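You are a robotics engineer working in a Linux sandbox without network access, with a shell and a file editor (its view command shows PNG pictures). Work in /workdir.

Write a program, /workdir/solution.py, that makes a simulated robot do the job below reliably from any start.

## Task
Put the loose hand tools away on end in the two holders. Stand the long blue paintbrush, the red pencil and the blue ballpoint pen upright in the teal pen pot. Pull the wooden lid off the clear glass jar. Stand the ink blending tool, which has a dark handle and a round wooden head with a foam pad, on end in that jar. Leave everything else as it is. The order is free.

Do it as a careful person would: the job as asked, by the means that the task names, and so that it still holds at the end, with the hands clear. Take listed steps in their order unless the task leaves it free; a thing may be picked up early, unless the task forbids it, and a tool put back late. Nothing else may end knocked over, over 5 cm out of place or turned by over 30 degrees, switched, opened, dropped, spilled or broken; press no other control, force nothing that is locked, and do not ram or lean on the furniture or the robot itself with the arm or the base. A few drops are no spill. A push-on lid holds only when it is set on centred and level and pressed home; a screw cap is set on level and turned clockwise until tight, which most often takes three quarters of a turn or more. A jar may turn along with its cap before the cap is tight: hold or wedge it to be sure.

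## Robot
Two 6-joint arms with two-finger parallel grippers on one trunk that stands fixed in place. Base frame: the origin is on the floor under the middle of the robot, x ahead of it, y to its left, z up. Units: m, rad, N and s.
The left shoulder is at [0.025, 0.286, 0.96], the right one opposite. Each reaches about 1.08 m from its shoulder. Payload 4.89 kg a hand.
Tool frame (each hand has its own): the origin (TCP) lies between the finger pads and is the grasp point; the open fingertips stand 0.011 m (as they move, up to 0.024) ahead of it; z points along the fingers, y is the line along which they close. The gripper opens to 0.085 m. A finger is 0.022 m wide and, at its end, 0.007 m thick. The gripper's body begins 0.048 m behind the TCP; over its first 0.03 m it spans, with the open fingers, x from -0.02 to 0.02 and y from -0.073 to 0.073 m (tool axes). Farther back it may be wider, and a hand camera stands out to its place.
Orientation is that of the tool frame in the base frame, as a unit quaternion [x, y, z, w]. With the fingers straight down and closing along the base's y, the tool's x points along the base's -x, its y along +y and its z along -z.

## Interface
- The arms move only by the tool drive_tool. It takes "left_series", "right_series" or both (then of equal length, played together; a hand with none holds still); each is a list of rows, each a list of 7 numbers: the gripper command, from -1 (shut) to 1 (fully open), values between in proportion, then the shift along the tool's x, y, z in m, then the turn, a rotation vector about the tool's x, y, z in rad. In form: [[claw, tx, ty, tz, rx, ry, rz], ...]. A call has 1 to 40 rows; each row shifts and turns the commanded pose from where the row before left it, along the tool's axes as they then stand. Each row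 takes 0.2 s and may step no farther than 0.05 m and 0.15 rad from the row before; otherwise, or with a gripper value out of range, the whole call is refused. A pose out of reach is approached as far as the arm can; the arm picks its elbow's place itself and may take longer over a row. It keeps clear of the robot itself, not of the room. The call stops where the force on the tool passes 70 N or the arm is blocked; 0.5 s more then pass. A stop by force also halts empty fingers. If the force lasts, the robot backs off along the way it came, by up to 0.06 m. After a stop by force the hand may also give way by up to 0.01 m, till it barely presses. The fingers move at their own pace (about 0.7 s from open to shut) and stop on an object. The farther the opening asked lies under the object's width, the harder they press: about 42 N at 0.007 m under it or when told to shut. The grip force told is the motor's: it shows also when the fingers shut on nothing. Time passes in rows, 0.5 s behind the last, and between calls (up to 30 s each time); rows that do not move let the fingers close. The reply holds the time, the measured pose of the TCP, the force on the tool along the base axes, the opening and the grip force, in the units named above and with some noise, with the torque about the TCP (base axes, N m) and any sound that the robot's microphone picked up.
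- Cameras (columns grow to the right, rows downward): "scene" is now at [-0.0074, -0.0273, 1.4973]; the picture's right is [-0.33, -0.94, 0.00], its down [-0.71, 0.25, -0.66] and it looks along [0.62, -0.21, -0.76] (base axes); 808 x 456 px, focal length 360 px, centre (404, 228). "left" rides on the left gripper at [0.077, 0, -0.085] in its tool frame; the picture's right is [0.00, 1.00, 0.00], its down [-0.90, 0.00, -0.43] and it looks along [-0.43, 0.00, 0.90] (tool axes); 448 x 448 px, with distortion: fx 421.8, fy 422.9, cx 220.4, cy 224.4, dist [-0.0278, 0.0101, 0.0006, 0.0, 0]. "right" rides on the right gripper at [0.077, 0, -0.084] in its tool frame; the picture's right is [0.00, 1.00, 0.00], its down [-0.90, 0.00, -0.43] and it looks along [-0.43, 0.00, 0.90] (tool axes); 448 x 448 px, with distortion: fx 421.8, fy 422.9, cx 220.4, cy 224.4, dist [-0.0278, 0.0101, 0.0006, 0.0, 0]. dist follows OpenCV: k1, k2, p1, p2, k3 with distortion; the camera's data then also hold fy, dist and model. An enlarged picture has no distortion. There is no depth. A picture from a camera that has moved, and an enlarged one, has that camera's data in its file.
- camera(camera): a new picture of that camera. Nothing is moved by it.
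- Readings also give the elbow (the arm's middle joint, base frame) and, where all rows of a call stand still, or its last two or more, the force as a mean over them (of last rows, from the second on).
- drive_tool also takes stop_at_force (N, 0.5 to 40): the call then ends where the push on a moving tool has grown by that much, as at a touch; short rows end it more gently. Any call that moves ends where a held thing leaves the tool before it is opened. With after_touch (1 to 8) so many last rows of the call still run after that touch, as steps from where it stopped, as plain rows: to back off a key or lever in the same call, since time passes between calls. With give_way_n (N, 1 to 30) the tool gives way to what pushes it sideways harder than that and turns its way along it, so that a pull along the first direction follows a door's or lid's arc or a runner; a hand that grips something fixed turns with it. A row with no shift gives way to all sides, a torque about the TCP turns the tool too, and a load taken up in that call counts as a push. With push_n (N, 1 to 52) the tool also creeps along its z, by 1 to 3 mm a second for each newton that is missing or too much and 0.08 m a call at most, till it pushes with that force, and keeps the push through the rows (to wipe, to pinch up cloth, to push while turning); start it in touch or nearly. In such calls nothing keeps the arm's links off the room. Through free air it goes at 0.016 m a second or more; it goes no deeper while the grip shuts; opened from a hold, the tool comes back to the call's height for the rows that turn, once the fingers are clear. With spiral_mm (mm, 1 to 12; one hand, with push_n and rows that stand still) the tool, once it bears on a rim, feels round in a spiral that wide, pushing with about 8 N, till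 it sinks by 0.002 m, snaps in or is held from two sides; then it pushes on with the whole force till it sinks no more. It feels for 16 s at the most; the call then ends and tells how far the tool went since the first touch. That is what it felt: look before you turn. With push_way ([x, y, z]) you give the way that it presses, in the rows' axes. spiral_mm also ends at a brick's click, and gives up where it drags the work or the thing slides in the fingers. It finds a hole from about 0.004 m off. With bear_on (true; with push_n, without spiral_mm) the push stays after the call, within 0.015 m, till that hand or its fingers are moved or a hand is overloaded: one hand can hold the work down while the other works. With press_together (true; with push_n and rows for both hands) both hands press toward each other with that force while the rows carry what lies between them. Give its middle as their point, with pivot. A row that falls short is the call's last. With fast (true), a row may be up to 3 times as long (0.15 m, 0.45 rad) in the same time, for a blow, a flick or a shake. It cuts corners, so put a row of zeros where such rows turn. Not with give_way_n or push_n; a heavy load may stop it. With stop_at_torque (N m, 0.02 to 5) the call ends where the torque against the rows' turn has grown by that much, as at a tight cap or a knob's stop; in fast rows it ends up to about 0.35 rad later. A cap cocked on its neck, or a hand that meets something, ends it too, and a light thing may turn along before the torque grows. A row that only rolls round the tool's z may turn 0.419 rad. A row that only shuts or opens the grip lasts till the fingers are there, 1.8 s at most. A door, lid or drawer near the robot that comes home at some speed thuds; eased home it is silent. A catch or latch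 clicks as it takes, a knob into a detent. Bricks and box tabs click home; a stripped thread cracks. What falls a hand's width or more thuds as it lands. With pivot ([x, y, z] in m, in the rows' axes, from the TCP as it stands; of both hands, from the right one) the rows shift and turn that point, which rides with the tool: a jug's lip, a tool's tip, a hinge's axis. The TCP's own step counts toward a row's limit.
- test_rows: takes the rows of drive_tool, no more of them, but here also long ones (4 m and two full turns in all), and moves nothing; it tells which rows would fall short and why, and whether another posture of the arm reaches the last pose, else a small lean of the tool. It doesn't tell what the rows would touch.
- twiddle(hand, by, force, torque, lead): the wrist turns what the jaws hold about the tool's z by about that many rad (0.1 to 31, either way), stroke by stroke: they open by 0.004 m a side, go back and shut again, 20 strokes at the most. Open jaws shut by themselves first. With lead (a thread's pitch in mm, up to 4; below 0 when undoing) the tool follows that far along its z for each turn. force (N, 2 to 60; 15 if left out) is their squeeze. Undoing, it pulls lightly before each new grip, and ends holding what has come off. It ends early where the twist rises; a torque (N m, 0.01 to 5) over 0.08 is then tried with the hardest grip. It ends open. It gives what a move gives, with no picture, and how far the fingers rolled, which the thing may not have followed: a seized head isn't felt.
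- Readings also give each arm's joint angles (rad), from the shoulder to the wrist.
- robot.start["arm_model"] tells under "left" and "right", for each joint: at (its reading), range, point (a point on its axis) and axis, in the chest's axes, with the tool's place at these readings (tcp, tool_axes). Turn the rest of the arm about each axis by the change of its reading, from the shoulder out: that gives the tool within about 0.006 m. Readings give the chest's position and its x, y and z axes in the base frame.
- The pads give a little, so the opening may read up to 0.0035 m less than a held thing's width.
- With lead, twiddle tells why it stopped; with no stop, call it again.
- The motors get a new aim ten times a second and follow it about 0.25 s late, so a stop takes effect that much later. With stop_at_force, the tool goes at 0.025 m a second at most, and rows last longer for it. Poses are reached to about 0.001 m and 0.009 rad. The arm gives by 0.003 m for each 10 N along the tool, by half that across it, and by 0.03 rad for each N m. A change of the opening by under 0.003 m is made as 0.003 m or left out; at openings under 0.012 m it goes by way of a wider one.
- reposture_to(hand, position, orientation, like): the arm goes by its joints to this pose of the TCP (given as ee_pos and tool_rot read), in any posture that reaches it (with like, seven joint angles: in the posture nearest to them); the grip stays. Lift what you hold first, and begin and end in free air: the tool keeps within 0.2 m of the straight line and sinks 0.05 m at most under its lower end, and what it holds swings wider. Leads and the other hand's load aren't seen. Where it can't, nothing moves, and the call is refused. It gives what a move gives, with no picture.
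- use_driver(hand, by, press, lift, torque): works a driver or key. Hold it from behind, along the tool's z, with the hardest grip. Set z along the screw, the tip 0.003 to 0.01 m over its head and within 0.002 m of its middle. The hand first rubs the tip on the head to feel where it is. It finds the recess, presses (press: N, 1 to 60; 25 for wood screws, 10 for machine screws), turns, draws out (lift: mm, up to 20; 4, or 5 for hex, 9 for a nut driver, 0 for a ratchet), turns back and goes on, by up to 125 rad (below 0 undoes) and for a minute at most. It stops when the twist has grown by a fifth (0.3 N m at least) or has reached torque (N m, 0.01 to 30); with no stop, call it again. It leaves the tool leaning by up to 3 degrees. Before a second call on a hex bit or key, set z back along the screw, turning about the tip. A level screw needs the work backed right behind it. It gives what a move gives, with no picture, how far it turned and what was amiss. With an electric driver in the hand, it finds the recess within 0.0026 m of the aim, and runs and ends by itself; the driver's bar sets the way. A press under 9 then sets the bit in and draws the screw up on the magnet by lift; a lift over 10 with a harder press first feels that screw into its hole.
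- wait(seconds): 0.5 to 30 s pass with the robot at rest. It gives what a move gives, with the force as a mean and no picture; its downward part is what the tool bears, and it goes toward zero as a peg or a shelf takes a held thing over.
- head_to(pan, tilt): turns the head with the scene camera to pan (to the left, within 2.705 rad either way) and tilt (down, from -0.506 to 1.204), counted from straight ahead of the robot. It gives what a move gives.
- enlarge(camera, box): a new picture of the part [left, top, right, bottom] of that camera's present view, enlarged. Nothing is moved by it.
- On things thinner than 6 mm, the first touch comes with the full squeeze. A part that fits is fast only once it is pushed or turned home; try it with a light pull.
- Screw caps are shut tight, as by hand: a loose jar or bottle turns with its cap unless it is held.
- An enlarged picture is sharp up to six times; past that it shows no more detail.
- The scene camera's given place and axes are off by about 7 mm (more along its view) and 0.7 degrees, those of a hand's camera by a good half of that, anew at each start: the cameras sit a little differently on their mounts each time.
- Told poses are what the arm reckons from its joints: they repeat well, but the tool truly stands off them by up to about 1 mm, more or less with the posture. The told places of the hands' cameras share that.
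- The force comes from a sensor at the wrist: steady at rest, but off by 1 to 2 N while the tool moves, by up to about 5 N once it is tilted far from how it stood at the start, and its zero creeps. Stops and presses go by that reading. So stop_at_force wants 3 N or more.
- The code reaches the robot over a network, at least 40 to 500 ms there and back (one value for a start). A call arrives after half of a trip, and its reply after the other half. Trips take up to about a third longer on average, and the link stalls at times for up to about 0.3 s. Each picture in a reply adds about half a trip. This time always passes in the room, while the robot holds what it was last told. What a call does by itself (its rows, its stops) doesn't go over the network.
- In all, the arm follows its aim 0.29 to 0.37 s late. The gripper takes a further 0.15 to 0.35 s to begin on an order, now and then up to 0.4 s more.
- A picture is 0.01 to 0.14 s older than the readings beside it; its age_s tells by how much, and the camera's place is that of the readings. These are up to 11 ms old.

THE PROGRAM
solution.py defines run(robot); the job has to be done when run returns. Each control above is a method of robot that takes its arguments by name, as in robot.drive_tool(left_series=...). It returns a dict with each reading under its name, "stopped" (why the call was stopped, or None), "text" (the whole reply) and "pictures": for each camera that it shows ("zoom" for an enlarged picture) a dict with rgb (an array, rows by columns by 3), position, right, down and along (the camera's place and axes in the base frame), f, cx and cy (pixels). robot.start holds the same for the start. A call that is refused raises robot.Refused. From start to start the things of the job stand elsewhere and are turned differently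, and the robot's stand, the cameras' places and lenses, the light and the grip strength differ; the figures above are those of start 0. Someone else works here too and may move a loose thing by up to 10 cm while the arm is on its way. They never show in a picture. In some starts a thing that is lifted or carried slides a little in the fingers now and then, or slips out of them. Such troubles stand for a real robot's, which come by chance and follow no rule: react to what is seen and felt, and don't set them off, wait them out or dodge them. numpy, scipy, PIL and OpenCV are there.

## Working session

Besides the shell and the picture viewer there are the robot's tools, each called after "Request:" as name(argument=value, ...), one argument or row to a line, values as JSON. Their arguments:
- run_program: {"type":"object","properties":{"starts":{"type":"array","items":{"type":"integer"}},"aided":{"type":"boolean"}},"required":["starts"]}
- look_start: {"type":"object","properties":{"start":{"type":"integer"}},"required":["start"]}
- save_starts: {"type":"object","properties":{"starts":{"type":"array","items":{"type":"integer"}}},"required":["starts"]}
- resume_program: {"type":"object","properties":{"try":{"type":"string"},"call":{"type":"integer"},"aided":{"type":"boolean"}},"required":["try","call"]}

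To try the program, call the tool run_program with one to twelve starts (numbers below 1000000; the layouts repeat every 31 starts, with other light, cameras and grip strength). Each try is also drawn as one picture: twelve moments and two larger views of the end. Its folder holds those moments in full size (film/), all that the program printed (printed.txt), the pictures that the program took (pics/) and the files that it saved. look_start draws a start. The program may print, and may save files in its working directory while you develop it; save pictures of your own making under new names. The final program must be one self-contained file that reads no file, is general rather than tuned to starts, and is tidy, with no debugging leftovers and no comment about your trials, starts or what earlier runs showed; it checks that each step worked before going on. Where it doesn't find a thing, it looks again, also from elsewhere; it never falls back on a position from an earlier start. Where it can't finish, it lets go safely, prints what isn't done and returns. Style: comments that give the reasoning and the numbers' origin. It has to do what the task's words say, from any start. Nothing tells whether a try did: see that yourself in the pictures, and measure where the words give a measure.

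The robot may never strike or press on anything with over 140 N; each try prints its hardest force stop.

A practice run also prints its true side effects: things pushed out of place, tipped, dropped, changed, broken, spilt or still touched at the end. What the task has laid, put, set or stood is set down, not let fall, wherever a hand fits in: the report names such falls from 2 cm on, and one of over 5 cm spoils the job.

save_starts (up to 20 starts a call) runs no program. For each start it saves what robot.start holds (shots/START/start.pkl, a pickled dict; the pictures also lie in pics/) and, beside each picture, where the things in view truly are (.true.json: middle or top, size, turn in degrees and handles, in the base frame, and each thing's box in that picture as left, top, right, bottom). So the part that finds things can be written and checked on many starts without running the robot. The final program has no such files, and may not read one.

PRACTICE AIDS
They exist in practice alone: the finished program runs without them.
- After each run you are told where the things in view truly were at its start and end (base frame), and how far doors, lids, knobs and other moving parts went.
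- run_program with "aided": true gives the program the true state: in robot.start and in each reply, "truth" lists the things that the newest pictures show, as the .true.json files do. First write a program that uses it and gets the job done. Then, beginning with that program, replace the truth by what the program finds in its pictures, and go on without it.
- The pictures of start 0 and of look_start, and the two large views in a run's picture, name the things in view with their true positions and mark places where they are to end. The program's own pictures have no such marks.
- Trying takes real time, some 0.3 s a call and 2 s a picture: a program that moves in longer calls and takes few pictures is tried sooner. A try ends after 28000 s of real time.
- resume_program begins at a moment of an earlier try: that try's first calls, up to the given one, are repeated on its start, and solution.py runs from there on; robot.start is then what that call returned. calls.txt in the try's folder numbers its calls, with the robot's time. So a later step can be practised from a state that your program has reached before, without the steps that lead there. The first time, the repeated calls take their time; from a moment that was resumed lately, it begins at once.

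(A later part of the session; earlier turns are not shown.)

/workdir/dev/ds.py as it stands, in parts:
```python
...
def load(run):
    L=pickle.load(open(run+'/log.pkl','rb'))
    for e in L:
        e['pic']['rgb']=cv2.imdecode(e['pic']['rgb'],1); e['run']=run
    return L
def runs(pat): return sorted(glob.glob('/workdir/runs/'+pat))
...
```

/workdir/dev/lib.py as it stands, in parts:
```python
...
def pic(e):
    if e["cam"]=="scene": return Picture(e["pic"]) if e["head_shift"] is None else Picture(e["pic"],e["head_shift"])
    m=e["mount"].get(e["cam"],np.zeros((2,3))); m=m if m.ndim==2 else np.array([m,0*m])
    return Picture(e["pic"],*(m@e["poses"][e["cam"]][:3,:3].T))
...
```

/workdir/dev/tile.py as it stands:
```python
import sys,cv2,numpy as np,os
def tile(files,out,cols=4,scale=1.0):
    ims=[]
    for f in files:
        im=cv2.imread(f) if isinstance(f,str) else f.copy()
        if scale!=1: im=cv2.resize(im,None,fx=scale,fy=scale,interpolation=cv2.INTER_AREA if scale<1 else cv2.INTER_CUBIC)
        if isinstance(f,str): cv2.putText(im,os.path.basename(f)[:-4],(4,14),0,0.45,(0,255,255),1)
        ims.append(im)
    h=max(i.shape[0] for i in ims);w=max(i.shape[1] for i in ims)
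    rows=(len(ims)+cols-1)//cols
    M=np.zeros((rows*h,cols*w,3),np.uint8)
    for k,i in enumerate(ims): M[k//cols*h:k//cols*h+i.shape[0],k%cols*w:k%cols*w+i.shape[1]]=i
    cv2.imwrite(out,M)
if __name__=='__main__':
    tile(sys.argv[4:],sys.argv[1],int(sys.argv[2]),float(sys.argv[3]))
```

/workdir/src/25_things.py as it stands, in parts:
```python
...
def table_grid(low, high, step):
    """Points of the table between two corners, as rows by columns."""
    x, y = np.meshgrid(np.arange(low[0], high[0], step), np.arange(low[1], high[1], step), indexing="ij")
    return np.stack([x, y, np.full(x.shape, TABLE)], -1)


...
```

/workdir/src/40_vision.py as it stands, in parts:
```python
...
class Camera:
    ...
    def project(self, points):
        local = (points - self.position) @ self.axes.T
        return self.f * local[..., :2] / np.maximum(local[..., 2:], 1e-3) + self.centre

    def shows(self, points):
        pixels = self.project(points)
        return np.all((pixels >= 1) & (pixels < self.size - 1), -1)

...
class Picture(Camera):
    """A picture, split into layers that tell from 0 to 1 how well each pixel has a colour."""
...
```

```bash
cd /workdir; cat src/70_job.py; cat dev/wrap.py dev/lib.py dev/show.py dev/ed.py dev/build.sh
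```

```text
# ---------------------------------------------------------------------------------------------
# The job.
# ---------------------------------------------------------------------------------------------

class Job:
    """Surveys the table, does the next step that is still open, and so on until none is left."""

    MOST_TRIES = 7          # of one step

    def __init__(self, robot):
        self.room = Room()
        self.rig = Rig(robot, self.room)
        self.planner = Planner(self.rig)
        self.eyes = Eyes(self.rig, self.planner)
        self.held = {}              # by hand: the tool in it and its line in the hand's frame
        self.jar_home = None        # where the jar stood, as long as it has been carried off
        self.checked = False        # whether both holders were looked at since the last step

    # ----- Small moves

    def set_down(self, hand, pose, window):
        """Lower the hand until it touches, which has to be within a window round this pose."""
        touched = self.rig.feel(hand, shifted(pose, -window * UP), 2 * window)
        early = self.rig.pose(hand)[2, 3] - pose[2, 3]
        if not touched or early > window:
            raise Trouble(f"the {hand} hand met {'something too soon' if touched else 'nothing'} on its way down")

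    def expect_grip(self, hand, width, what):
        """The pads give by up to 0.0035 m, and a tapered thing is gripped a little off its place."""
        if abs(self.rig.width(hand) - width) > min(0.006, 0.7 * width):
            raise Trouble(f"the {what} is not in the {hand} hand")

    def release(self, hand, opening):
        self.rig.grip(hand, opening)
        self.rig.load[hand] = EMPTY
        self.held.pop(hand, None)

    def hold(self, hand, tool, held):
        self.held[hand] = tool, held
        self.rig.load[hand] = tool.spheres(held)

    # ----- The jar

    def enclose(self, hand, pose, run):
        """Slide the open fingers over the jar along their length, and grip.

        They clear it by only 0.0025 m a side. If one touches, the hand tries a little to the side.
        """
        for aside in (0, 0.002, -0.002, 0.004, -0.004):
            goal = shifted(pose, aside * pose[:3, 1])
            self.rig.glide(hand, backed(goal, run))
            if not self.rig.feel(hand, goal, run):
                self.rig.grip(hand, 0)
                self.expect_grip(hand, 2 * CAN_RADIUS, "jar")
                return
            self.rig.glide(hand, backed(goal, run))
        raise Trouble(f"the {hand} hand did not get round the jar")

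    def take_jar(self, hand, grip):
        """Grip the jar or its lid from above. Returns the wrist's force from before."""
        planned = self.room.cans["jar"].centre
        self.rig.asked[hand] = FULL_OPENING
        self.rig.travel(hand, backed(grip, 0.085))
        seen = self.eyes.spot_can([self.eyes.snap(hand)], "jar", planned, 0.03)
        if seen is None or flat_distance(seen, planned) > 0.015:
            raise Trouble("the jar is not where it was")
        shift = seen - planned
        empty = self.rig.force(hand)
        self.enclose(hand, shifted(grip, shift), 0.032 if self.room.jar_is_open() else 0.023)
        return empty

    def carry_jar(self, hand, way):
        """Carry the gripped jar low along a way and stand it at its end."""
        start, can = self.rig.pose(hand), self.room.cans["jar"]
        stations = [shifted(start, point - can.centre + LIFT * UP) for point in [can.centre, *way[1:]]]
        try:
            self.rig.glide(hand, stations[0], 0.1)
            path = np.concatenate([straight(a, b) for a, b in zip(stations, stations[1:])])
            if self.rig.follow(hand, path, 0.35):
                raise Trouble("carrying the jar was stopped")
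            self.set_down(hand, shifted(stations[-1], -LIFT * UP), LIFT - 0.002)
            self.expect_grip(hand, 2 * CAN_RADIUS, "jar")
        finally:
            self.room.put_can("jar", can.centre + self.rig.pose(hand)[:3, 3] - start[:3, 3], can.bore < 0)

    def open_jar(self):
        rig, room = self.rig, self.room
        self.eyes.inspect("jar")
        self.rig.park_both()
        if room.jar_is_open():
            return
        plan = self.planner.opening()
        if plan is None:
            raise Trouble("the hands cannot both get at the jar")
        top, side = plan.top_hand, OTHER[plan.top_hand]
        empty = self.take_jar(top, plan.grip)
        if len(plan.way) > 1:
            if self.jar_home is None:
                self.jar_home = room.cans["jar"].centre
            self.carry_jar(top, plan.way)
        centre = room.cans["jar"].centre
        side_grip = shifted(plan.side, centre - plan.way[-1])
        rig.asked[side] = FULL_OPENING
        rig.travel(side, backed(side_grip, SIDE_RUN))
        self.enclose(side, side_grip, 0.045)

        grip = rig.pose(top)
        self.eyes.lid_pulled = True
        rig.glide(top, shifted(grip, PULL * UP), 0.08)
        self.expect_grip(top, 2 * CAN_RADIUS, "lid")
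        self.release(side, FULL_OPENING)
        rig.glide(side, backed(rig.pose(side), SIDE_RUN))
        # The lid weighs 0.5 N, and 3.3 N with the jar hanging from it.
        if empty[2] - rig.force(top)[2] > 1.9:
            raise Trouble("the lid did not come off")
        room.put_can("jar", centre)
        rig.park(side)
        self.lay_lid(top, grip, plan.way)

    def lay_lid(self, hand, grip, way):
        """`grip` is the pose in which the hand held the lid on the jar. The jar's way back stays free."""
        rig, centre = self.rig, self.room.cans["jar"].centre
        middle = centre + (HEIGHT["closed jar"] - HEIGHT["lid"] / 2) * UP
        ring = to_local(grip, middle + (CAN_RADIUS - HEIGHT["lid"] / 2) * heading(circle(8)))
        rig.load[hand] = np.column_stack([ring, np.full(len(ring), HEIGHT["lid"] / 2)])
        home = [] if self.jar_home is None else [self.jar_home]
        rest = self.planner.lid_rest(hand, grip, centre, home + way + [centre])
        if rest is None:
            raise Trouble("there is no place for the lid")
        rig.travel(hand, shifted(rest, 0.06 * UP), 0.5)
        self.set_down(hand, rest, 0.012)
        self.expect_grip(hand, 2 * CAN_RADIUS, "lid")
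        self.room.put_can("lid", to_base(rig.pose(hand), ring.mean(0)))
        self.release(hand, FULL_OPENING)
        rig.glide(hand, backed(rig.pose(hand), 0.05))

    def return_jar(self):
        self.eyes.inspect("jar")
        self.rig.park_both()
        if flat_distance(self.room.cans["jar"].centre, self.jar_home) > 0.02:
            plan = self.planner.jar_move(self.room.cans["jar"].centre, self.jar_home)
            if plan is None:
                raise Trouble("there is no way back for the jar")
            hand, grip, way = plan
            self.take_jar(hand, grip)
            self.carry_jar(hand, way)
            self.release(hand, FULL_OPENING)
            self.rig.glide(hand, backed(self.rig.pose(hand), 0.06))
        self.jar_home = None

    # ----- The tools

    def pick(self, tool, pinch):
        """Pinch a lying tool off the table and lift it."""
        rig, hand, line = self.rig, pinch.hand, self.room.tools[tool.name][1]
        opening, width = working_opening(tool, pinch.along), 2 * tool.radius(pinch.along)
        rig.asked[hand] = opening
        rig.travel(hand, shifted(pick_pose(tool, line, pinch), HOVER * UP))
        line, score = find_again(self.eyes.snap(hand), tool, line)
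        if score < LEAST_PART_FIT:
            raise Trouble(f"the {tool.name} is not where it was")
        pose = pick_pose(tool, line, pinch)
        rig.glide(hand, shifted(pose, (HOVER - 0.01) * UP))
        # The table is felt for. The fingers then rise by as much as they grow in closing, and 0.001 m.
        rise = (tip_ahead(width) - tip_ahead(opening)) * np.cos(pinch.tilt) + 0.001
        self.set_down(hand, shifted(pose, -rise * UP), 0.005)
        rig.glide(hand, shifted(pose, max(rig.pose(hand)[2, 3] + rise - pose[2, 3], 0) * UP), 0.1)
        rig.grip(hand, 0)
        self.expect_grip(hand, width, tool.name)
        self.hold(hand, tool, line_to_local(pose, line))
        del self.room.tools[tool.name]
        rig.glide(hand, shifted(pose, 0.03 * UP), 0.2)
        self.expect_grip(hand, width, tool.name)

    def take(self, tool, taking, pinch=None):
        """Take a tool deep between the pads: from the other hand's pinch, or else from where it stands."""
        rig, (hand, hold, roll), giver = self.rig, taking, OTHER[taking.hand]
        line = line_to_base(rig.pose(giver), self.held[giver][1]) if pinch else self.room.tools[tool.name][1]
        opening = rig.asked[hand] = working_opening(tool, tool.grip)
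        rig.travel(hand, backed(holding(line, hold, roll), TAKE_RUN))
        picture = self.eyes.snap(hand)
        if pinch:
            held, score = find_held(picture, tool, rig.pose(giver), self.held[giver][1], (pinch.along + 0.018, 1))
            line = line_to_base(rig.pose(giver), held)
        else:
            line, score = find_again(picture, tool, line)
        if score < LEAST_PART_FIT:
            raise Trouble(f"the {tool.name} is not where the {hand} hand was to take it")
        pose = holding(line, hold, roll)
        rig.glide(hand, backed(pose, TAKE_RUN - 0.01))
        try:
            if rig.feel(hand, pose, 0.005):
                raise Trouble(f"the fingers met something at the {tool.name}")
            rig.grip(hand, 0)
            self.expect_grip(hand, 2 * tool.radius(tool.grip), tool.name)
        except Trouble:
            rig.grip(hand, opening)
            rig.line(hand, backed(pose, TAKE_RUN), 0.2)
            raise
        self.hold(hand, tool, hold)
        if pinch:
            self.release(giver, working_opening(tool, pinch.along))
            rig.glide(giver, backed(rig.pose(giver), HOVER))
            rig.park(giver)
        else:
            del self.room.tools[tool.name]
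            rig.glide(hand, shifted(pose, 0.03 * UP), 0.2)
        self.expect_grip(hand, 2 * tool.radius(tool.grip), tool.name)

    def grasp(self, tool):
        """Get a tool into a deep grip. Returns the hand, or None if it could only be laid in a freer place."""
        line = self.room.tools[tool.name][1]
        if stands(line):
            taking = self.planner.taking(tool, line)
            if taking:
                self.take(tool, taking)
                return taking.hand
        elif plan := self.planner.handover(tool, line):
            self.pick(tool, plan.pinch)
            self.rig.travel(plan.pinch.hand, plan.offer, 0.6)
            self.take(tool, plan.taking, plan.pinch)
            return plan.taking.hand
        elif pinches := self.planner.pinches(tool, line):
            self.pick(tool, pinches[0][1])
            self.let_go(pinches[0][1].hand)
            return None
        raise Trouble(f"no hand can take the {tool.name}")

    def insert(self, hand):
        """Stand the held tool in its holder."""
        rig, (tool, held) = self.rig, self.held[hand]
        width = rig.width(hand)
        plan = self.planner.insertion(hand, tool, held, rig.pose(hand))
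        # The tool may slide on the way, or the holder be moved: look until a look changes little.
        for _ in range(4):
            if not np.isfinite(plan.cost):
                raise Trouble(f"the {tool.name} cannot be brought into the {tool.holder}")
            rig.travel(hand, plan.above, 0.5)
            held = self.eyes.watch(hand, tool, held)
            self.hold(hand, tool, held)
            plan = self.planner.insertion(hand, tool, held, rig.pose(hand), plan.choice)
            if np.isfinite(plan.cost) and len(straight(rig.pose(hand), plan.above)) < 5:
                break
        else:
            raise Trouble(f"the {tool.name} did not settle over the {tool.holder}")
        rig.glide(hand, plan.above)
        try:
            self.set_down(hand, plan.down, 0.018)
            self.expect_grip(hand, width, tool.name)
        except Trouble:
            rig.line(hand, plan.above, 0.2)
            raise
        shift = (rig.pose(hand)[2, 3] - plan.down[2, 3] + 0.0005) * UP
        rig.glide(hand, shifted(plan.leaned, shift), 0.15)
        self.room.tools[tool.name] = tool, line_to_base(plan.leaned, held)
        self.release(hand, release_opening(tool))
        rig.glide(hand, shifted(plan.away, shift), 0.15)

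    def put_away(self, tool):
        """Take a tool from the table to its holder."""
        for name in (tool.holder, tool.name):
            self.eyes.inspect(name)
        self.rig.park_both()
        hand = self.grasp(tool)
        if hand:
            self.insert(hand)
            self.rig.park(hand)
            self.eyes.check_holder(tool.holder)

    # ----- The whole

    def let_go(self, hand):
        """Put down what a hand still holds, open it and draw it clear."""
        rig = self.rig
        if rig.asked[hand] == 0 and rig.width(hand) > 0.002:
            if hand in self.held:
                with contextlib.suppress(Trouble):      # failing that, it is put down where it is
                    rig.park(OTHER[hand])
                    pose = self.planner.laying(hand, *self.held[hand])
                    if pose is not None:
                        rig.travel(hand, shifted(pose, HOVER * UP), 0.5)
            pose = rig.pose(hand)
            rig.feel(hand, shifted(pose, (TABLE - pose[2, 3]) * UP), 0.0)
        if rig.asked[hand] == 0:
            self.release(hand, min(rig.width(hand) + 0.012, FULL_OPENING))
        rig.draw_clear(hand)

    def check(self):
        for holder in ("jar", "pot"):
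            self.eyes.check_holder(holder)
        self.checked = True

    def open_steps(self):
        """What is left to do, in the best order: a description, an action and whether it can be done now."""
        room, steps = self.room, []
        if self.eyes.head_shift is None:
            steps.append(("calibrate the cameras", self.eyes.align, True))
        if not room.jar_is_open():
            steps.append(("pull the lid off the jar", self.open_jar, True))
        if self.jar_home is not None:
            steps.append(("put the jar back in its place", self.return_jar, True))
        for tool in TOOLS:
            if tool.name not in room.inside(tool.holder):
                ready = room.jar_is_open() if tool.holder == "jar" else "pot" in room.cans
                steps.append((f"stand the {tool.name} in the {tool.holder}",
                              functools.partial(self.put_away, tool), ready))
        if not self.checked:
            steps.append(("take a last look at the holders", self.check, not steps))
        return steps

    def work(self):
        tries, failures = Counter(), Counter()
        while failures["survey the table"] < self.MOST_TRIES:
            name = "survey the table"
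            try:
                self.rig.park_both()
                self.eyes.survey()
                steps = [step for step in self.open_steps() if step[2] and tries[step[0]] < self.MOST_TRIES]
                if not steps:
                    break
                # A step that keeps failing waits for the others, which may clear its way.
                name, action, _ = min(steps, key=lambda step: failures[step[0]] // 3)
                tries[name] += 1
                self.planner.whim, self.checked = 0.3 * failures[name], False
                action()
            except (Trouble, self.rig.robot.Refused) as trouble:
                print(f"Could not {name}: {trouble}")
                failures[name] += 1
                for hand in sorted(HANDS, key=lambda hand: hand in self.held):     # the empty one first
                    try:
                        self.let_go(hand)
                    except (Trouble, self.rig.robot.Refused) as more:
                        print(f"Could not free the {hand} hand: {more}")
        left = [name for name, _, _ in self.open_steps()]
        print("Not done: " + "; ".join(left) if left else "The job is done.")


def run(robot):
    Job(robot).work()


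# ======================= development wrapper (not part of the program) =======================
import pickle, sys, time, traceback
np.set_printoptions(precision=4, suppress=True, linewidth=200)
TRUE_NAME = {'paintbrush': 'art brush', 'pot': 'teal pen pot', 'jar': 'glass storage jar', 'closed jar': 'lid'}
class Spy:
    def __init__(s, robot):
        s.r = robot; s.start = robot.start; s.Refused = robot.Refused; s.T = {}; s.log = []; s.n = 0; s.last = robot.start
        s.note(robot.start)
    def note(s, r):
        tr = r.get('truth') or []
        if isinstance(tr, dict): tr = tr.get('things', [])
        for t in tr: s.T[t['name']] = t
    def __getattr__(s, k):
        f = getattr(s.r, k)
        def g(**kw):
            s.n += 1
            r = f(**kw); s.note(r)
            if 'left_ee_pos' in r: s.last = r
            if k in ('camera', 'enlarge'):
                p = dict(list(r['pictures'].values())[0]); p['rgb'] = cv2.imencode('.jpg', p['rgb'], [cv2.IMWRITE_JPEG_QUALITY, 98, cv2.IMWRITE_JPEG_SAMPLING_FACTOR, cv2.IMWRITE_JPEG_SAMPLING_FACTOR_444])[1]
                st = [fr.name for fr in traceback.extract_stack() if fr.name in ('survey','align','inspect','calibrate','watch','check_holder','pick','take','take_jar')]
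                j = JOB[0]
                s.log.append(dict(n=s.n, tag='/'.join(st), cam=kw['camera'], pic=p, truth=dict(s.T), mount=dict(j.eyes.mount), head_shift=j.eyes.head_shift,
                                  poses={h: j.rig.pose(h) for h in HANDS}, held={h: (t.name, t not in TOOLS, tuple(l)) for h, (t, l) in j.held.items()},
                                  tools={n: (t not in TOOLS, tuple(l)) for n, (t, l) in j.room.tools.items()}, cans={n: tuple(c) for n, c in j.room.cans.items()}))
                say('pic', len(s.log) - 1, kw['camera'], '/'.join(st))
            elif r.get('stopped') or 'heard' in r.get('text', ''):
                say('  stop', str(r.get('stopped'))[:60], [l for l in r['text'].split('\n') if 'heard' in l])
            return r
        return g
JOB = []; SPY = []; OUT = []
def say(*a):
    OUT.append('%3d %5.0f ' % (SPY[0].n, SPY[0].last.get('clock', 0)) + ' '.join(str(x) for x in a))
def true_c(name):
    t = SPY[0].T.get(TRUE_NAME.get(name, name))
    return None if t is None else np.array(t['centre'])
def err(p, name, k=2):
    c = true_c(name)
    return '' if c is None or p is None else 'err' + str(((np.asarray(p) - c)[:k] * 1000).round(1))
def hook(owner, name, after):
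    f = owner[name] if isinstance(owner, dict) else getattr(owner, name)
    def g(*a, **k):
        t0 = time.process_time()
        r = f(*a, **k)
        try: after(r, time.process_time() - t0, *a, **k)
        except Exception as e: say('hook', name, repr(e))
        return r
    if isinstance(owner, dict): owner[name] = g
    else: setattr(owner, name, g)
G = globals(); SC = []
hook(G, 'find_centre', lambda r, t, *a, **k: SC.append(round(r[1], 2)))
def _can(r, t, s, pictures, kind, near, reach):
    say('  can', kind, SC[-len(pictures):], None if r is None else r[:2], err(r, kind), 'reach', np.max(reach))
hook(Eyes, 'fit_can', _can)
def _tools(r, t, s, pictures, near, reach):
    say('  tools', ' | '.join('%s%s %s %s' % (n[:6], ' up' * stands(l), TS.get((n, l.foot.tobytes())), err(TOOL_NAMED[n].middle(l), n)) for n, l in r.items()), '%.1fs' % t)
TS = {}
def _ts(r, t, p, tool, *a, **k):
    if r[0] is not None: TS[tool.name, r[0].foot.tobytes()] = round(r[1], 2)
hook(G, 'find_lying', _ts); hook(G, 'find_standing', _ts)
hook(Eyes, 'spot_tools', _tools)
hook(G, 'find_again', lambda r, t, p, tool, line: say('  again', tool.name, round(r[1], 2), err(tool.middle(r[0]), tool.name), 'moved', ((tool.middle(r[0]) - tool.middle(line)) * 1000).round(1)))
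hook(G, 'find_held', lambda r, t, p, tool, pose, e, part: say('  held', tool.name, round(r[1], 2), 'foot moved', ((r[0].foot - e.foot) * 1000).round(1), 'swing %.1f' % np.degrees(angle_between(r[0].axis, e.axis)), err(tool.middle(line_to_base(pose, r[0])), tool.name, 3), 'prior', err(tool.middle(line_to_base(pose, e)), tool.name, 3)))
hook(G, 'find_upright', lambda r, t, p, tool, c, e=None: say('  upright', tool.name, round(r[1], 2), 'lean %.0f' % np.degrees(angle_between(r[0].axis, UP)), err(tool.middle(r[0]), tool.name, 3), 'prior', err(tool.middle(e), tool.name, 3) if e else ''))
hook(G, 'find_mount', lambda r, t, v, g: say('  mount', (r[0].ravel() * 1000).round(1), 'agree %.2f' % r[1], len(v), '%.1fs' % t))
hook(Eyes, 'measure_strip', lambda r, t, s, p: say('  strip %.3f %.3f' % (s.room.edge, s.room.back)))
hook(Rig, 'grip', lambda r, t, s, hand, o: say('  grip', hand, '%.3f -> %.4f' % (o, r)))
hook(Rig, 'feel', lambda r, t, s, hand, goal, last: say('  feel', hand, r, 'short', ((s.pose(hand) - goal)[:3, 3] * 1000).round(1), 'last %.0f' % (last * 1000), 'F', s.force(hand).round(1)))
hook(Planner, 'handover', lambda r, t, s, tool, line: say('  handover', tool.name, r and '%s @%.3f t%.1f f%d' % r.pinch, r and r.offer[:3, 3], r and 'slant %.2f roll %.1f' % (np.arcsin(-r.taking.hold.axis[0]), r.taking.roll), '%.1fs' % t))
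hook(Planner, 'opening', lambda r, t, s: say('  opening', r and (r.top_hand, 'tilt %.2f' % angle_between(r.grip[:3, 2], -UP), [w[:2] for w in r.way]), '%.1fs' % t))
def announce(name):
    f = getattr(Job, name)
    def g(s, *a, **k):
        say(name.upper(), *[getattr(x, 'name', x if isinstance(x, str) else '') for x in a])
        try: return f(s, *a, **k)
        except Trouble as e:
            say('TROUBLE in', name, e); raise
    setattr(Job, name, g)
for _n in ('open_jar', 'lay_lid', 'return_jar', 'put_away', 'pick', 'take', 'insert', 'let_go', 'check'): announce(_n)
def run(robot):
    for l in (JOB, SPY, OUT): l.clear()
    spy = Spy(robot); SPY.append(spy); t0 = time.time(); c0 = time.process_time()
    job = Job(spy); JOB.append(job)
    try: job.work()
    except Exception:
        OUT.append(traceback.format_exc()); print(traceback.format_exc()[-700:])
    print('calls', spy.n, 'pics', len(spy.log), 'real %.0f cpu %.0f' % (time.time() - t0, time.process_time() - c0))
    open('trace.txt', 'w').write('\n'.join(OUT) + '\n'); pickle.dump(spy.log, open('log.pkl', 'wb'))
import glob,sys,time
sys.path.insert(0,'/workdir/dev')
exec(''.join(open(f).read() for f in sorted(glob.glob('/workdir/src/*.py'))))
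from ds import *
np.set_printoptions(precision=3,suppress=True,linewidth=170)
TN={'art brush':BRUSH,'pencil':PENCIL,'pen':PEN,'ink blending tool':INK}
def true_line(t):
    tool=TN[t['name']]; yaw=np.radians(t['yaw'])+{'pen':np.pi,'ink blending tool':np.pi/2}.get(t['name'],0)
    return tool.lying(np.array(t['centre']),yaw)
def pic(e):
    if e["cam"]=="scene": return Picture(e["pic"]) if e["head_shift"] is None else Picture(e["pic"],e["head_shift"])
    m=e["mount"].get(e["cam"],np.zeros((2,3))); m=m if m.ndim==2 else np.array([m,0*m])
    return Picture(e["pic"],*(m@e["poses"][e["cam"]][:3,:3].T))
def tc(e,n): return np.array(e['truth'][{'paintbrush':'art brush','pot':'teal pen pot','jar':'glass storage jar'}.get(n,n)]['centre'])
import sys; sys.path.insert(0,'/workdir/dev')
from ds import *
# show.py run cols scale idx...
L=load(glob.glob('/workdir/runs/'+sys.argv[1]+'*')[0])
tile([bgr(L[int(i)],i+' '+L[int(i)]['tag']) for i in sys.argv[4:]],'/workdir/view/a.png',int(sys.argv[2]),float(sys.argv[3]))
def sub(f,a,b):
    f='/workdir/src/'+f; s=open(f).read(); assert s.count(a)==1,(f,a,s.count(a)); open(f,'w').write(s.replace(a,b))
def between(f,a,b,new):
    """replace from marker a up to (not including) marker b"""
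    f='/workdir/src/'+f; s=open(f).read(); assert s.count(a)==1,(f,a,s.count(a)); i=s.index(a); j=s.index(b,i+1) if b else len(s); open(f,'w').write(s[:i]+new+s[j:])
#!/bin/bash
# build.sh [dev]: solution.py from src (with the logging wrapper if "dev")
cd /workdir; cat src/*.py > solution.py; [ "$1" = dev ] && cat dev/wrap.py >> solution.py; python -c "exec(open('solution.py').read())" && wc -l solution.py
```

```bash
cd /workdir; export OMP_NUM_THREADS=1 OPENBLAS_NUM_THREADS=1; cat dev/ds.py; python dev/show.py 015_start5 4 0.85 16 17 18 19 31 36 37 43; head -90 runs/015_start5*/trace.txt | cut -c1-170
```

```text
import pickle,glob,cv2,numpy as np,sys
sys.path.insert(0,'/workdir/dev')
from tile import tile
def load(run):
    L=pickle.load(open(run+'/log.pkl','rb'))
    for e in L:
        e['pic']['rgb']=cv2.imdecode(e['pic']['rgb'],1); e['run']=run
    return L
def runs(pat): return sorted(glob.glob('/workdir/runs/'+pat))
def bgr(e,text=None):
    im=e['pic']['rgb'][:,:,::-1].copy(); cv2.putText(im,text or e['run'].split('start')[-1]+' '+e['tag'],(4,16),0,0.6,(0,255,255),1); return im
  4     6 pic 0 scene survey
  5     6 pic 1 scene survey
  6     6 pic 2 scene survey
  7     6 pic 3 scene survey
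  7     6   strip 0.626 0.905
  7     6   can pot [0.61, 0.63, 0.15] [ 0.671  -0.1897] err[-5.   5.3] reach 0.68
  7     6   can closed jar [0.22, 0.68, 0.65] [ 0.7753 -0.0711] err[-7.7  3.9] reach 0.68
  7     6   tools ink bl 0.92 err[1.7 1.9] | pen 0.9 err[-1.5  9.1] | paintb 0.67 err[ 259.5 -388.6] 7.5s
  9    22 pic 4 left align/calibrate
 11    25 pic 5 left align/calibrate
 13    28 pic 6 left align/calibrate
 15    36 pic 7 left align/calibrate
 17    38 pic 8 left align/calibrate
 19    42 pic 9 left align/calibrate
 19    42   mount [ 2.2 -1.7 -0.1 -9.5 -0.1 -4.9] agree 0.81 6 3.3s
 22    50 pic 10 right align/calibrate
 24    53 pic 11 right align/calibrate
 26    56 pic 12 right align/calibrate
 28    65 pic 13 right align/calibrate
 30    68 pic 14 right align/calibrate
 32    71 pic 15 right align/calibrate
 32    71   mount [ 5.8  1.1 -0.5  2.5 -0.1 -0.5] agree 0.37 6 3.8s
 35    81 pic 16 right align/inspect
 35    81   can pot [0.4] None  reach 0.2
 37    84 pic 17 right align/inspect
 37    84   can pot [0.28] None  reach 0.2
 39    87 pic 18 right align/inspect
 39    87   can pot [0.41] None  reach 0.2
 41    91 pic 19 right align/inspect
 41    91   can pot [0.66] [ 0.9772 -0.1734] err[301.2  21.6] reach 0.2
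 43    94 pic 20 right align/inspect
 43    94   can pot [0.19] None  reach 0.2
 45    97 pic 21 right align/inspect
 45    97   can pot [0.21] None  reach 0.2
 47   101 pic 22 right align/inspect
 47   101   can pot [0.37] None  reach 0.2
 49   104 pic 23 right align/inspect
 49   104   can pot [0.12] None  reach 0.2
 52   114 pic 24 left align/inspect
 52   114   can pot [0.05] None  reach 0.2
 55   124 pic 25 right align/inspect
 55   124   can pot [0.23] None  reach 0.2
 58   132 pic 26 left align/inspect
 58   132   can pot [0.09] None  reach 0.2
 60   136 pic 27 left align/inspect
 60   136   can pot [0.08] None  reach 0.2
 60   136 LET_GO left
 61   139 LET_GO right
 65   148 pic 28 scene survey
 66   148 pic 29 scene survey
 67   148 pic 30 scene survey
 67   148   strip 0.626 0.905
 67   148   can pot [0.01, 0.06, 0.0] None  reach 0.02
 67   148   can pot [0.61, 0.63, 0.15] [ 0.671  -0.1897] err[-5.   5.3] reach 0.68
 67   148   can closed jar [0.0, 0.69, 0.65] [ 0.7753 -0.0714] err[-7.7  3.6] reach 0.02
 67   148   tools ink bl 0.92 err[2.4 2.1] | pen 0.9 err[-1.6  9.3] | paintb 0.68 err[ 261.5 -388.2] 7.1s
 69   162 pic 31 right align/inspect
 69   162   can pot [0.43] [ 0.6815 -0.1911] err[5.5 3.9] reach 0.2
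 71   165 pic 32 scene align
 71   165   can pot [0.63] [ 0.6708 -0.1894] err[-5.2  5.6] reach 0.06
 72   165 pic 33 scene survey
 73   165 pic 34 scene survey
 74   165 pic 35 scene survey
 74   165   strip 0.638 0.915
 74   165   can pot [0.61, 0.63, 0.0] [ 0.6818 -0.1912] err[5.8 3.8] reach 0.02
 74   165   can closed jar [0.22, 0.69, 0.67] [ 0.7861 -0.0733] err[3.1 1.7] reach 0.68
 74   165   tools ink bl 0.92 err[12.7  0.4] | pen 0.91 err[9.3 7.4] | paintb 0.68 err[ 276.7 -389.6] 7.3s
 74   165 OPEN_JAR
 76   179 pic 36 right inspect
 76   179   can closed jar [0.5] [ 0.7522 -0.0404] err[-30.8  34.6] reach 0.2
 78   182 pic 37 right inspect
 78   182   can closed jar [0.44] None  reach 0.2
 80   184 pic 38 right inspect
 80   184   can closed jar [0.46] None  reach 0.2
 82   187 pic 39 right inspect
 82   187   can closed jar [0.33] None  reach 0.2
 84   191 pic 40 right inspect
 84   191   can closed jar [0.34] None  reach 0.2
 86   194 pic 41 right inspect
 86   194   can closed jar [0.56] [ 0.7395 -0.4288] err[ -43.5 -353.8] reach 0.2
 88   197 pic 42 right inspect
 88   197   can closed jar [0.56] [ 0.745  -0.4584] err[ -38.  -383.4] reach 0.2
 89   200   opening ('right', 'tilt 0.00', [array([ 0.745 , -0.4584]), array([ 0.788, -0.22 ]), array([0.713, 0.08 ])]) 0.7s
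 91   205 pic 43 right take_jar
 91   205   can closed jar [0.26] None  reach 0.03
 91   205 TROUBLE in open_jar the jar is not where it was
 91   205 LET_GO left
 92   209 LET_GO right
 96   218 pic 44 scene survey
 97   218 pic 45 scene survey
```

View /workdir/view/a.png

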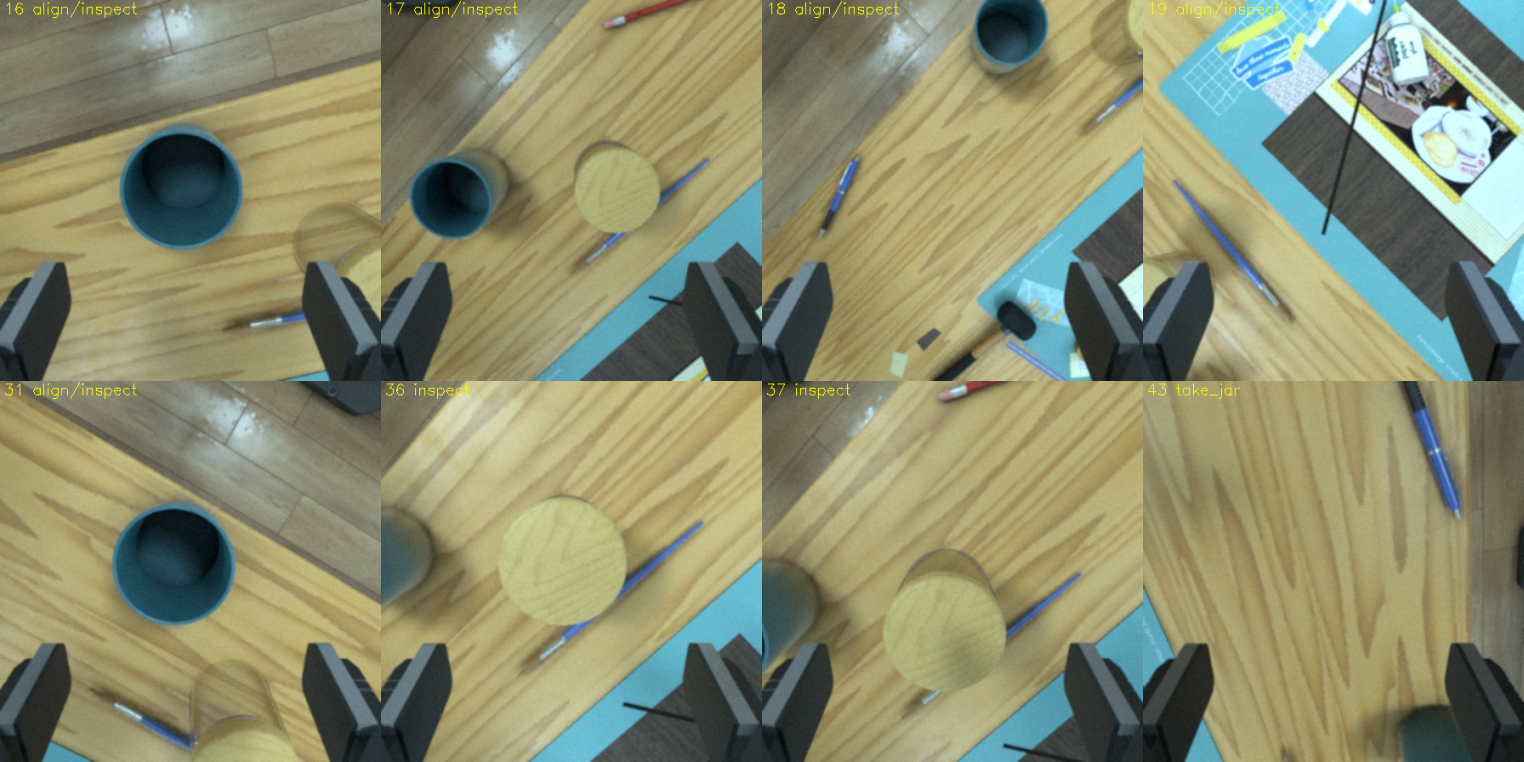

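```bash
cd /workdir; export OMP_NUM_THREADS=1 OPENBLAS_NUM_THREADS=1; ls runs; cat > dev/cast.py <<'E'
from lib import *
import pickle
rows=[]
for run in runs('009_*')+runs('011_*')+runs('015_*'):
    L=load(run)
    ink=[e for e in L if 'ink blending tool' in e['truth']][0]['truth']['ink blending tool']['centre'][0]
    g=table_grid((ink-0.13,-0.8),(ink+0.08,0.5),0.004).reshape(-1,3)
    out={}
    for e in L:
        p=pic(e) if 'mount' in e and 'poses' in e else Picture(e['pic'])
        s=p.shows(g)
        if s.sum()<500: continue
        px=np.rint(p.project(g[s])).astype(int); c=p.rgb[px[:,1],px[:,0]]
        ok=(c[:,0]>c[:,2]*1.3)&(c[:,0]>90)
        if ok.sum()<400: continue
        out.setdefault(e['cam'],[]).append(np.median(c[ok],0))
    print(run.split('/')[-1],end=' ')
    for cam,v in out.items():
        v=np.array(v); m=np.median(v,0); r=v[:,1]/v[:,0]; b=v[:,2]/v[:,0]
        print('| %s n%d R%.0f±%.0f g/r %.3f±%.3f b/r %.3f±%.3f'%(cam[0],len(v),m[0],v[:,0].std(),np.median(r),r.std(),np.median(b),b.std()),end=' ')
    print()
E
cd dev; python cast.py
```

```text
003_start0
004_start0
005_start0
006_start0
007_start0
008_start31
009_start101
009_start102
009_start103
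009_start104
009_start105
009_start106
009_start107
009_start108
009_start109
009_start110
009_start111
009_start112
010_start0
011_start0
011_start113
011_start114
011_start115
011_start116
011_start117
012_start0
012_start114
012_start115
012_start116
013_start0
013_start113
013_start114
013_start116
014_start0
014_start113
014_start114
014_start116
015_start0
015_start114
015_start3
015_start5Traceback (most recent call last):
  File "/workdir/dev/cast.py", line 16, in <module>
    out.setdefault(e['cam'],[]).append(np.median(c[ok],0))
                   ~^^^^^^^
KeyError: 'cam'
```

```bash
cd /workdir/dev; export OMP_NUM_THREADS=1 OPENBLAS_NUM_THREADS=1; python - <<'E'
from lib import *
for r in ('009_start101','011_start0','015_start0'):
    L=load('/workdir/runs/'+r); print(r,len(L),list(L[0]),[e['tag'] for e in L][:30], list(L[0]['pic']))
import pickle
s=pickle.load(open('/workdir/shots/0/start.pkl','rb')); print(list(s), list(s['pictures']), list(s['pictures']['left']))
E
ls /workdir/shots/0 /workdir/shots/0/pics; ls /workdir/dev
```

```text
009_start101 11 ['tag', 'pic', 'truth', 'reading', 'run'] ['scene', 'tile0', 'tile1', 'ink blending tool', 'art brush', 'pencil', 'teal pen pot', 'lid', 'lid', 'lid', 'pen'] ['position', 'right', 'down', 'along', 'f', 'cx', 'cy', 'age_s', 'rgb']
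011_start0 41 ['n', 'tag', 'cam', 'pic', 'truth', 'mount', 'head_shift', 'poses', 'held', 'tools', 'cans', 'run'] ['survey', 'survey', 'survey', 'survey', 'align/calibrate', 'align/calibrate', 'align/calibrate', 'align/calibrate', 'align/calibrate', 'align/calibrate', 'align/calibrate', 'align/calibrate', 'align/calibrate', 'align/calibrate', 'align/calibrate', 'align/calibrate', 'align/inspect', 'align', 'survey', 'survey', 'survey', 'inspect', 'inspect', 'inspect', 'inspect', 'pick', '', 'pick', '', 'pick'] ['position', 'right', 'down', 'along', 'f', 'cx', 'cy', 'age_s', 'rgb']
015_start0 71 ['n', 'tag', 'cam', 'pic', 'truth', 'mount', 'head_shift', 'poses', 'held', 'tools', 'cans', 'run'] ['survey', 'survey', 'survey', 'survey', 'align/calibrate', 'align/calibrate', 'align/calibrate', 'align/calibrate', 'align/calibrate', 'align/calibrate', 'align/calibrate', 'align/calibrate', 'align/calibrate', 'align/calibrate', 'align/calibrate', 'align/calibrate', 'align/inspect', 'align', 'survey', 'survey', 'survey', 'inspect', 'take_jar', 'survey', 'survey', 'survey', 'inspect', 'inspect', 'pick', 'take'] ['position', 'right', 'down', 'along', 'f', 'cx', 'cy', 'age_s', 'rgb']
['stopped', 'text', 'clock', 'left_ee_pos', 'left_tool_rot', 'left_wrist_force', 'left_ft_torque', 'left_grip_width', 'left_grasp_force', 'left_joint angles', 'left_elbow', 'right_ee_pos', 'right_tool_rot', 'right_wrist_force', 'right_ft_torque', 'right_grip_width', 'right_grasp_force', 'right_joint angles', 'right_elbow', 'chest position', 'chest axes', 'head pan, tilt', 'pictures', 'arm_model'] ['scene', 'right', 'left'] ['position', 'right', 'down', 'along', 'f', 'cx', 'cy', 'fy', 'dist', 'model', 'age_s', 'rgb']
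/workdir/shots/0:
pics
start.pkl

/workdir/shots/0/pics:
000_left.json
000_left.png
000_left.true.json
000_right.json
000_right.png
000_right.true.json
000_scene.json
000_scene.png
000_scene.true.json
build.sh
c1.py
cast.py
cover.py
ds.py
ed.py
lib.py
meas.py
mont.py
pk.py
rect0.py
show.py
summ.py
t1.py
t2.py
t3.py
t_arm.py
tile.py
v1.py
v2.py
v3.py
v4.py
wrap.py
x1.py
x2.py
x3.py
x4.py
x5.py
x6.py
x7.py
x8.py
x9.py
xl2.py
xlib.py
```

```bash
cd /workdir/dev; export OMP_NUM_THREADS=1 OPENBLAS_NUM_THREADS=1; cat > cast.py <<'E'
from lib import *
import pickle,json
def woodc(p,ink):
    g=table_grid((ink-0.13,-0.8),(ink+0.08,0.5),0.003).reshape(-1,3)
    s=p.shows(g)
    if s.sum()<300: return None
    px=np.rint(p.project(g[s])).astype(int); c=p.rgb[px[:,1],px[:,0]]
    ok=(c[:,0]>c[:,2]*1.3)&(c[:,0]>90)
    return np.median(c[ok],0) if ok.sum()>200 else None
for st in range(31):
    s=pickle.load(open(f'/workdir/shots/{st}/start.pkl','rb'))
    T=json.load(open(f'/workdir/shots/{st}/pics/000_scene.true.json'))
    T=T['things'] if isinstance(T,dict) else T
    ink=[t for t in T if t['name']=='ink blending tool']
    if not ink: print(st,'no ink'); continue
    print('%2d'%st,end=' ')
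    for cam in ('scene','left','right'):
        m=woodc(Picture(s['pictures'][cam]),ink[0]['centre'][0])
        print('| %s'%cam[0], '%19s'%'' if m is None else 'R%.0f g %.3f b %.3f'%(m[0],m[1]/m[0],m[2]/m[0]),end=' ')
    print()
for run in runs('011_*')+runs('015_*'):
    L=load(run)
    ink=[e for e in L if 'ink blending tool' in e['truth']][0]['truth']['ink blending tool']['centre'][0]
    out={}
    for e in L:
        m=woodc(pic(e),ink)
        if m is not None: out.setdefault(e['cam'],[]).append(m)
    print(run.split('/')[-1],end=' ')
    for cam,v in out.items():
        v=np.array(v); m=np.median(v,0); r=v[:,1]/v[:,0]; b=v[:,2]/v[:,0]
        print('| %s n%d R%.0f±%.0f g %.3f±%.3f b %.3f±%.3f'%(cam[0],len(v),m[0],v[:,0].std(),np.median(r),r.std(),np.median(b),b.std()),end=' ')
    print()
E
python cast.py
```

```text
 0 | s R191 g 0.741 b 0.448 | l R200 g 0.730 b 0.421 | r R184 g 0.756 b 0.462 
 1 | s R190 g 0.732 b 0.434 | l R221 g 0.727 b 0.429 | r R179 g 0.779 b 0.479 
 2 | s R187 g 0.730 b 0.427 | l R208 g 0.778 b 0.454 | r R198 g 0.760 b 0.462 
 3 | s R155 g 0.814 b 0.508 | l R175 g 0.766 b 0.438 | r R196 g 0.747 b 0.451 
 4 | s R177 g 0.732 b 0.437 | l R197 g 0.759 b 0.443 | r R192 g 0.761 b 0.468 
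 5 | s R165 g 0.762 b 0.458 | l R230 g 0.761 b 0.459 | r R174 g 0.949 b 0.673 
 6 | s R216 g 0.712 b 0.416 | l R216 g 0.735 b 0.429 | r R225 g 0.771 b 0.479 
 7 | s R210 g 0.743 b 0.451 | l R196 g 0.771 b 0.462 | r R197 g 0.750 b 0.445 
 8 | s R214 g 0.742 b 0.437 | l R206 g 0.750 b 0.436 | r R171 g 0.753 b 0.461 
 9 | s R198 g 0.779 b 0.471 | l R199 g 0.752 b 0.440 | r R180 g 0.826 b 0.519 
10 | s R192 g 0.791 b 0.489 | l R207 g 0.753 b 0.448 | r R219 g 0.755 b 0.452 
11 | s R192 g 0.757 b 0.450 | l R181 g 0.752 b 0.438 | r R229 g 0.752 b 0.450 
12 | s R207 g 0.744 b 0.454 | l R201 g 0.754 b 0.439 | r R204 g 0.749 b 0.471 
13 | s R155 g 0.758 b 0.474 | l R207 g 0.773 b 0.478 | r R218 g 0.754 b 0.465 
14 | s R182 g 0.734 b 0.439 | l R211 g 0.750 b 0.445 | r R209 g 0.758 b 0.469 
15 | s R211 g 0.735 b 0.433 | l R172 g 0.764 b 0.454 | r R184 g 0.743 b 0.427 
16 | s R179 g 0.760 b 0.459 | l R203 g 0.755 b 0.446 | r R175 g 0.789 b 0.464 
17 | s R175 g 0.755 b 0.450 | l R176 g 0.771 b 0.451 | r R177 g 0.751 b 0.420 
18 | s R195 g 0.775 b 0.469 | l R220 g 0.768 b 0.462 | r R215 g 0.767 b 0.475 
19 | s R199 g 0.756 b 0.461 | l R184 g 0.776 b 0.466 | r R204 g 0.783 b 0.488 
20 | s R195 g 0.752 b 0.447 | l R193 g 0.761 b 0.449 | r R202 g 0.772 b 0.483 
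21 | s R199 g 0.759 b 0.454 | l R209 g 0.721 b 0.407 | r R188 g 0.774 b 0.461 
22 | s R194 g 0.760 b 0.457 | l R194 g 0.749 b 0.438 | r R214 g 0.769 b 0.478 
23 | s R196 g 0.755 b 0.444 | l R192 g 0.771 b 0.448 | r R200 g 0.780 b 0.471 
24 | s R183 g 0.765 b 0.472 | l R214 g 0.744 b 0.445 | r R186 g 0.782 b 0.502 
25 | s R199 g 0.751 b 0.463 | l R195 g 0.782 b 0.477 | r R139 g 0.753 b 0.458 
26 | s R195 g 0.781 b 0.482 | l R215 g 0.753 b 0.444 | r R194 g 0.772 b 0.490 
27 | s R222 g 0.767 b 0.483 | l R192 g 0.759 b 0.441 | r R221 g 0.783 b 0.494 
28 | s R171 g 0.761 b 0.471 | l R211 g 0.742 b 0.455 | r R197 g 0.762 b 0.462 
29 | s R183 g 0.776 b 0.480 | l R227 g 0.736 b 0.437 | r R181 g 0.758 b 0.453 
30 | s R177 g 0.775 b 0.474 | l R188 g 0.770 b 0.452 | r R208 g 0.829 b 0.546 
011_start0 | s n16 R184±5 g 0.734±0.005 b 0.432±0.011 | l n11 R198±9 g 0.736±0.007 b 0.425±0.012 | r n14 R183±21 g 0.744±0.012 b 0.445±0.015 
011_start113 | s n16 R193±6 g 0.760±0.003 b 0.449±0.008 | l n10 R203±6 g 0.728±0.005 b 0.414±0.012 | r n14 R202±23 g 0.763±0.009 b 0.450±0.015 
011_start114 | s n13 R218±5 g 0.741±0.005 b 0.442±0.015 | l n9 R199±18 g 0.745±0.008 b 0.449±0.013 | r n13 R185±14 g 0.786±0.006 b 0.479±0.011 
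011_start115 | s n13 R207±6 g 0.753±0.004 b 0.447±0.014 | l n9 R191±10 g 0.746±0.007 b 0.425±0.013 | r n13 R189±22 g 0.774±0.010 b 0.469±0.017 
011_start116 | s n16 R185±4 g 0.744±0.003 b 0.436±0.008 | l n11 R191±13 g 0.770±0.008 b 0.452±0.013 | r n14 R177±14 g 0.757±0.010 b 0.455±0.016 
011_start117 | s n11 R201±4 g 0.743±0.006 b 0.436±0.013 | l n11 R191±14 g 0.834±0.007 b 0.517±0.013 | r n9 R200±12 g 0.785±0.008 b 0.480±0.016 
015_start0 | s n26 R187±6 g 0.741±0.005 b 0.439±0.010 | l n17 R200±9 g 0.736±0.009 b 0.431±0.017 | r n28 R186±14 g 0.746±0.011 b 0.440±0.024 
015_start114 | s n38 R220±5 g 0.748±0.006 b 0.448±0.013 | l n26 R193±9 g 0.746±0.007 b 0.453±0.015 | r n31 R181±12 g 0.789±0.006 b 0.479±0.012 
015_start3 | s n41 R175±5 g 0.812±0.005 b 0.500±0.014 | l n18 R179±13 g 0.768±0.007 b 0.440±0.016 | r n38 R183±12 g 0.736±0.006 b 0.422±0.012 
015_start5 | s n53 R197±7 g 0.760±0.003 b 0.460±0.013 | l n35 R224±12 g 0.775±0.010 b 0.473±0.026 | r n113 R167±12 g 0.939±0.009 b 0.642±0.021 
```

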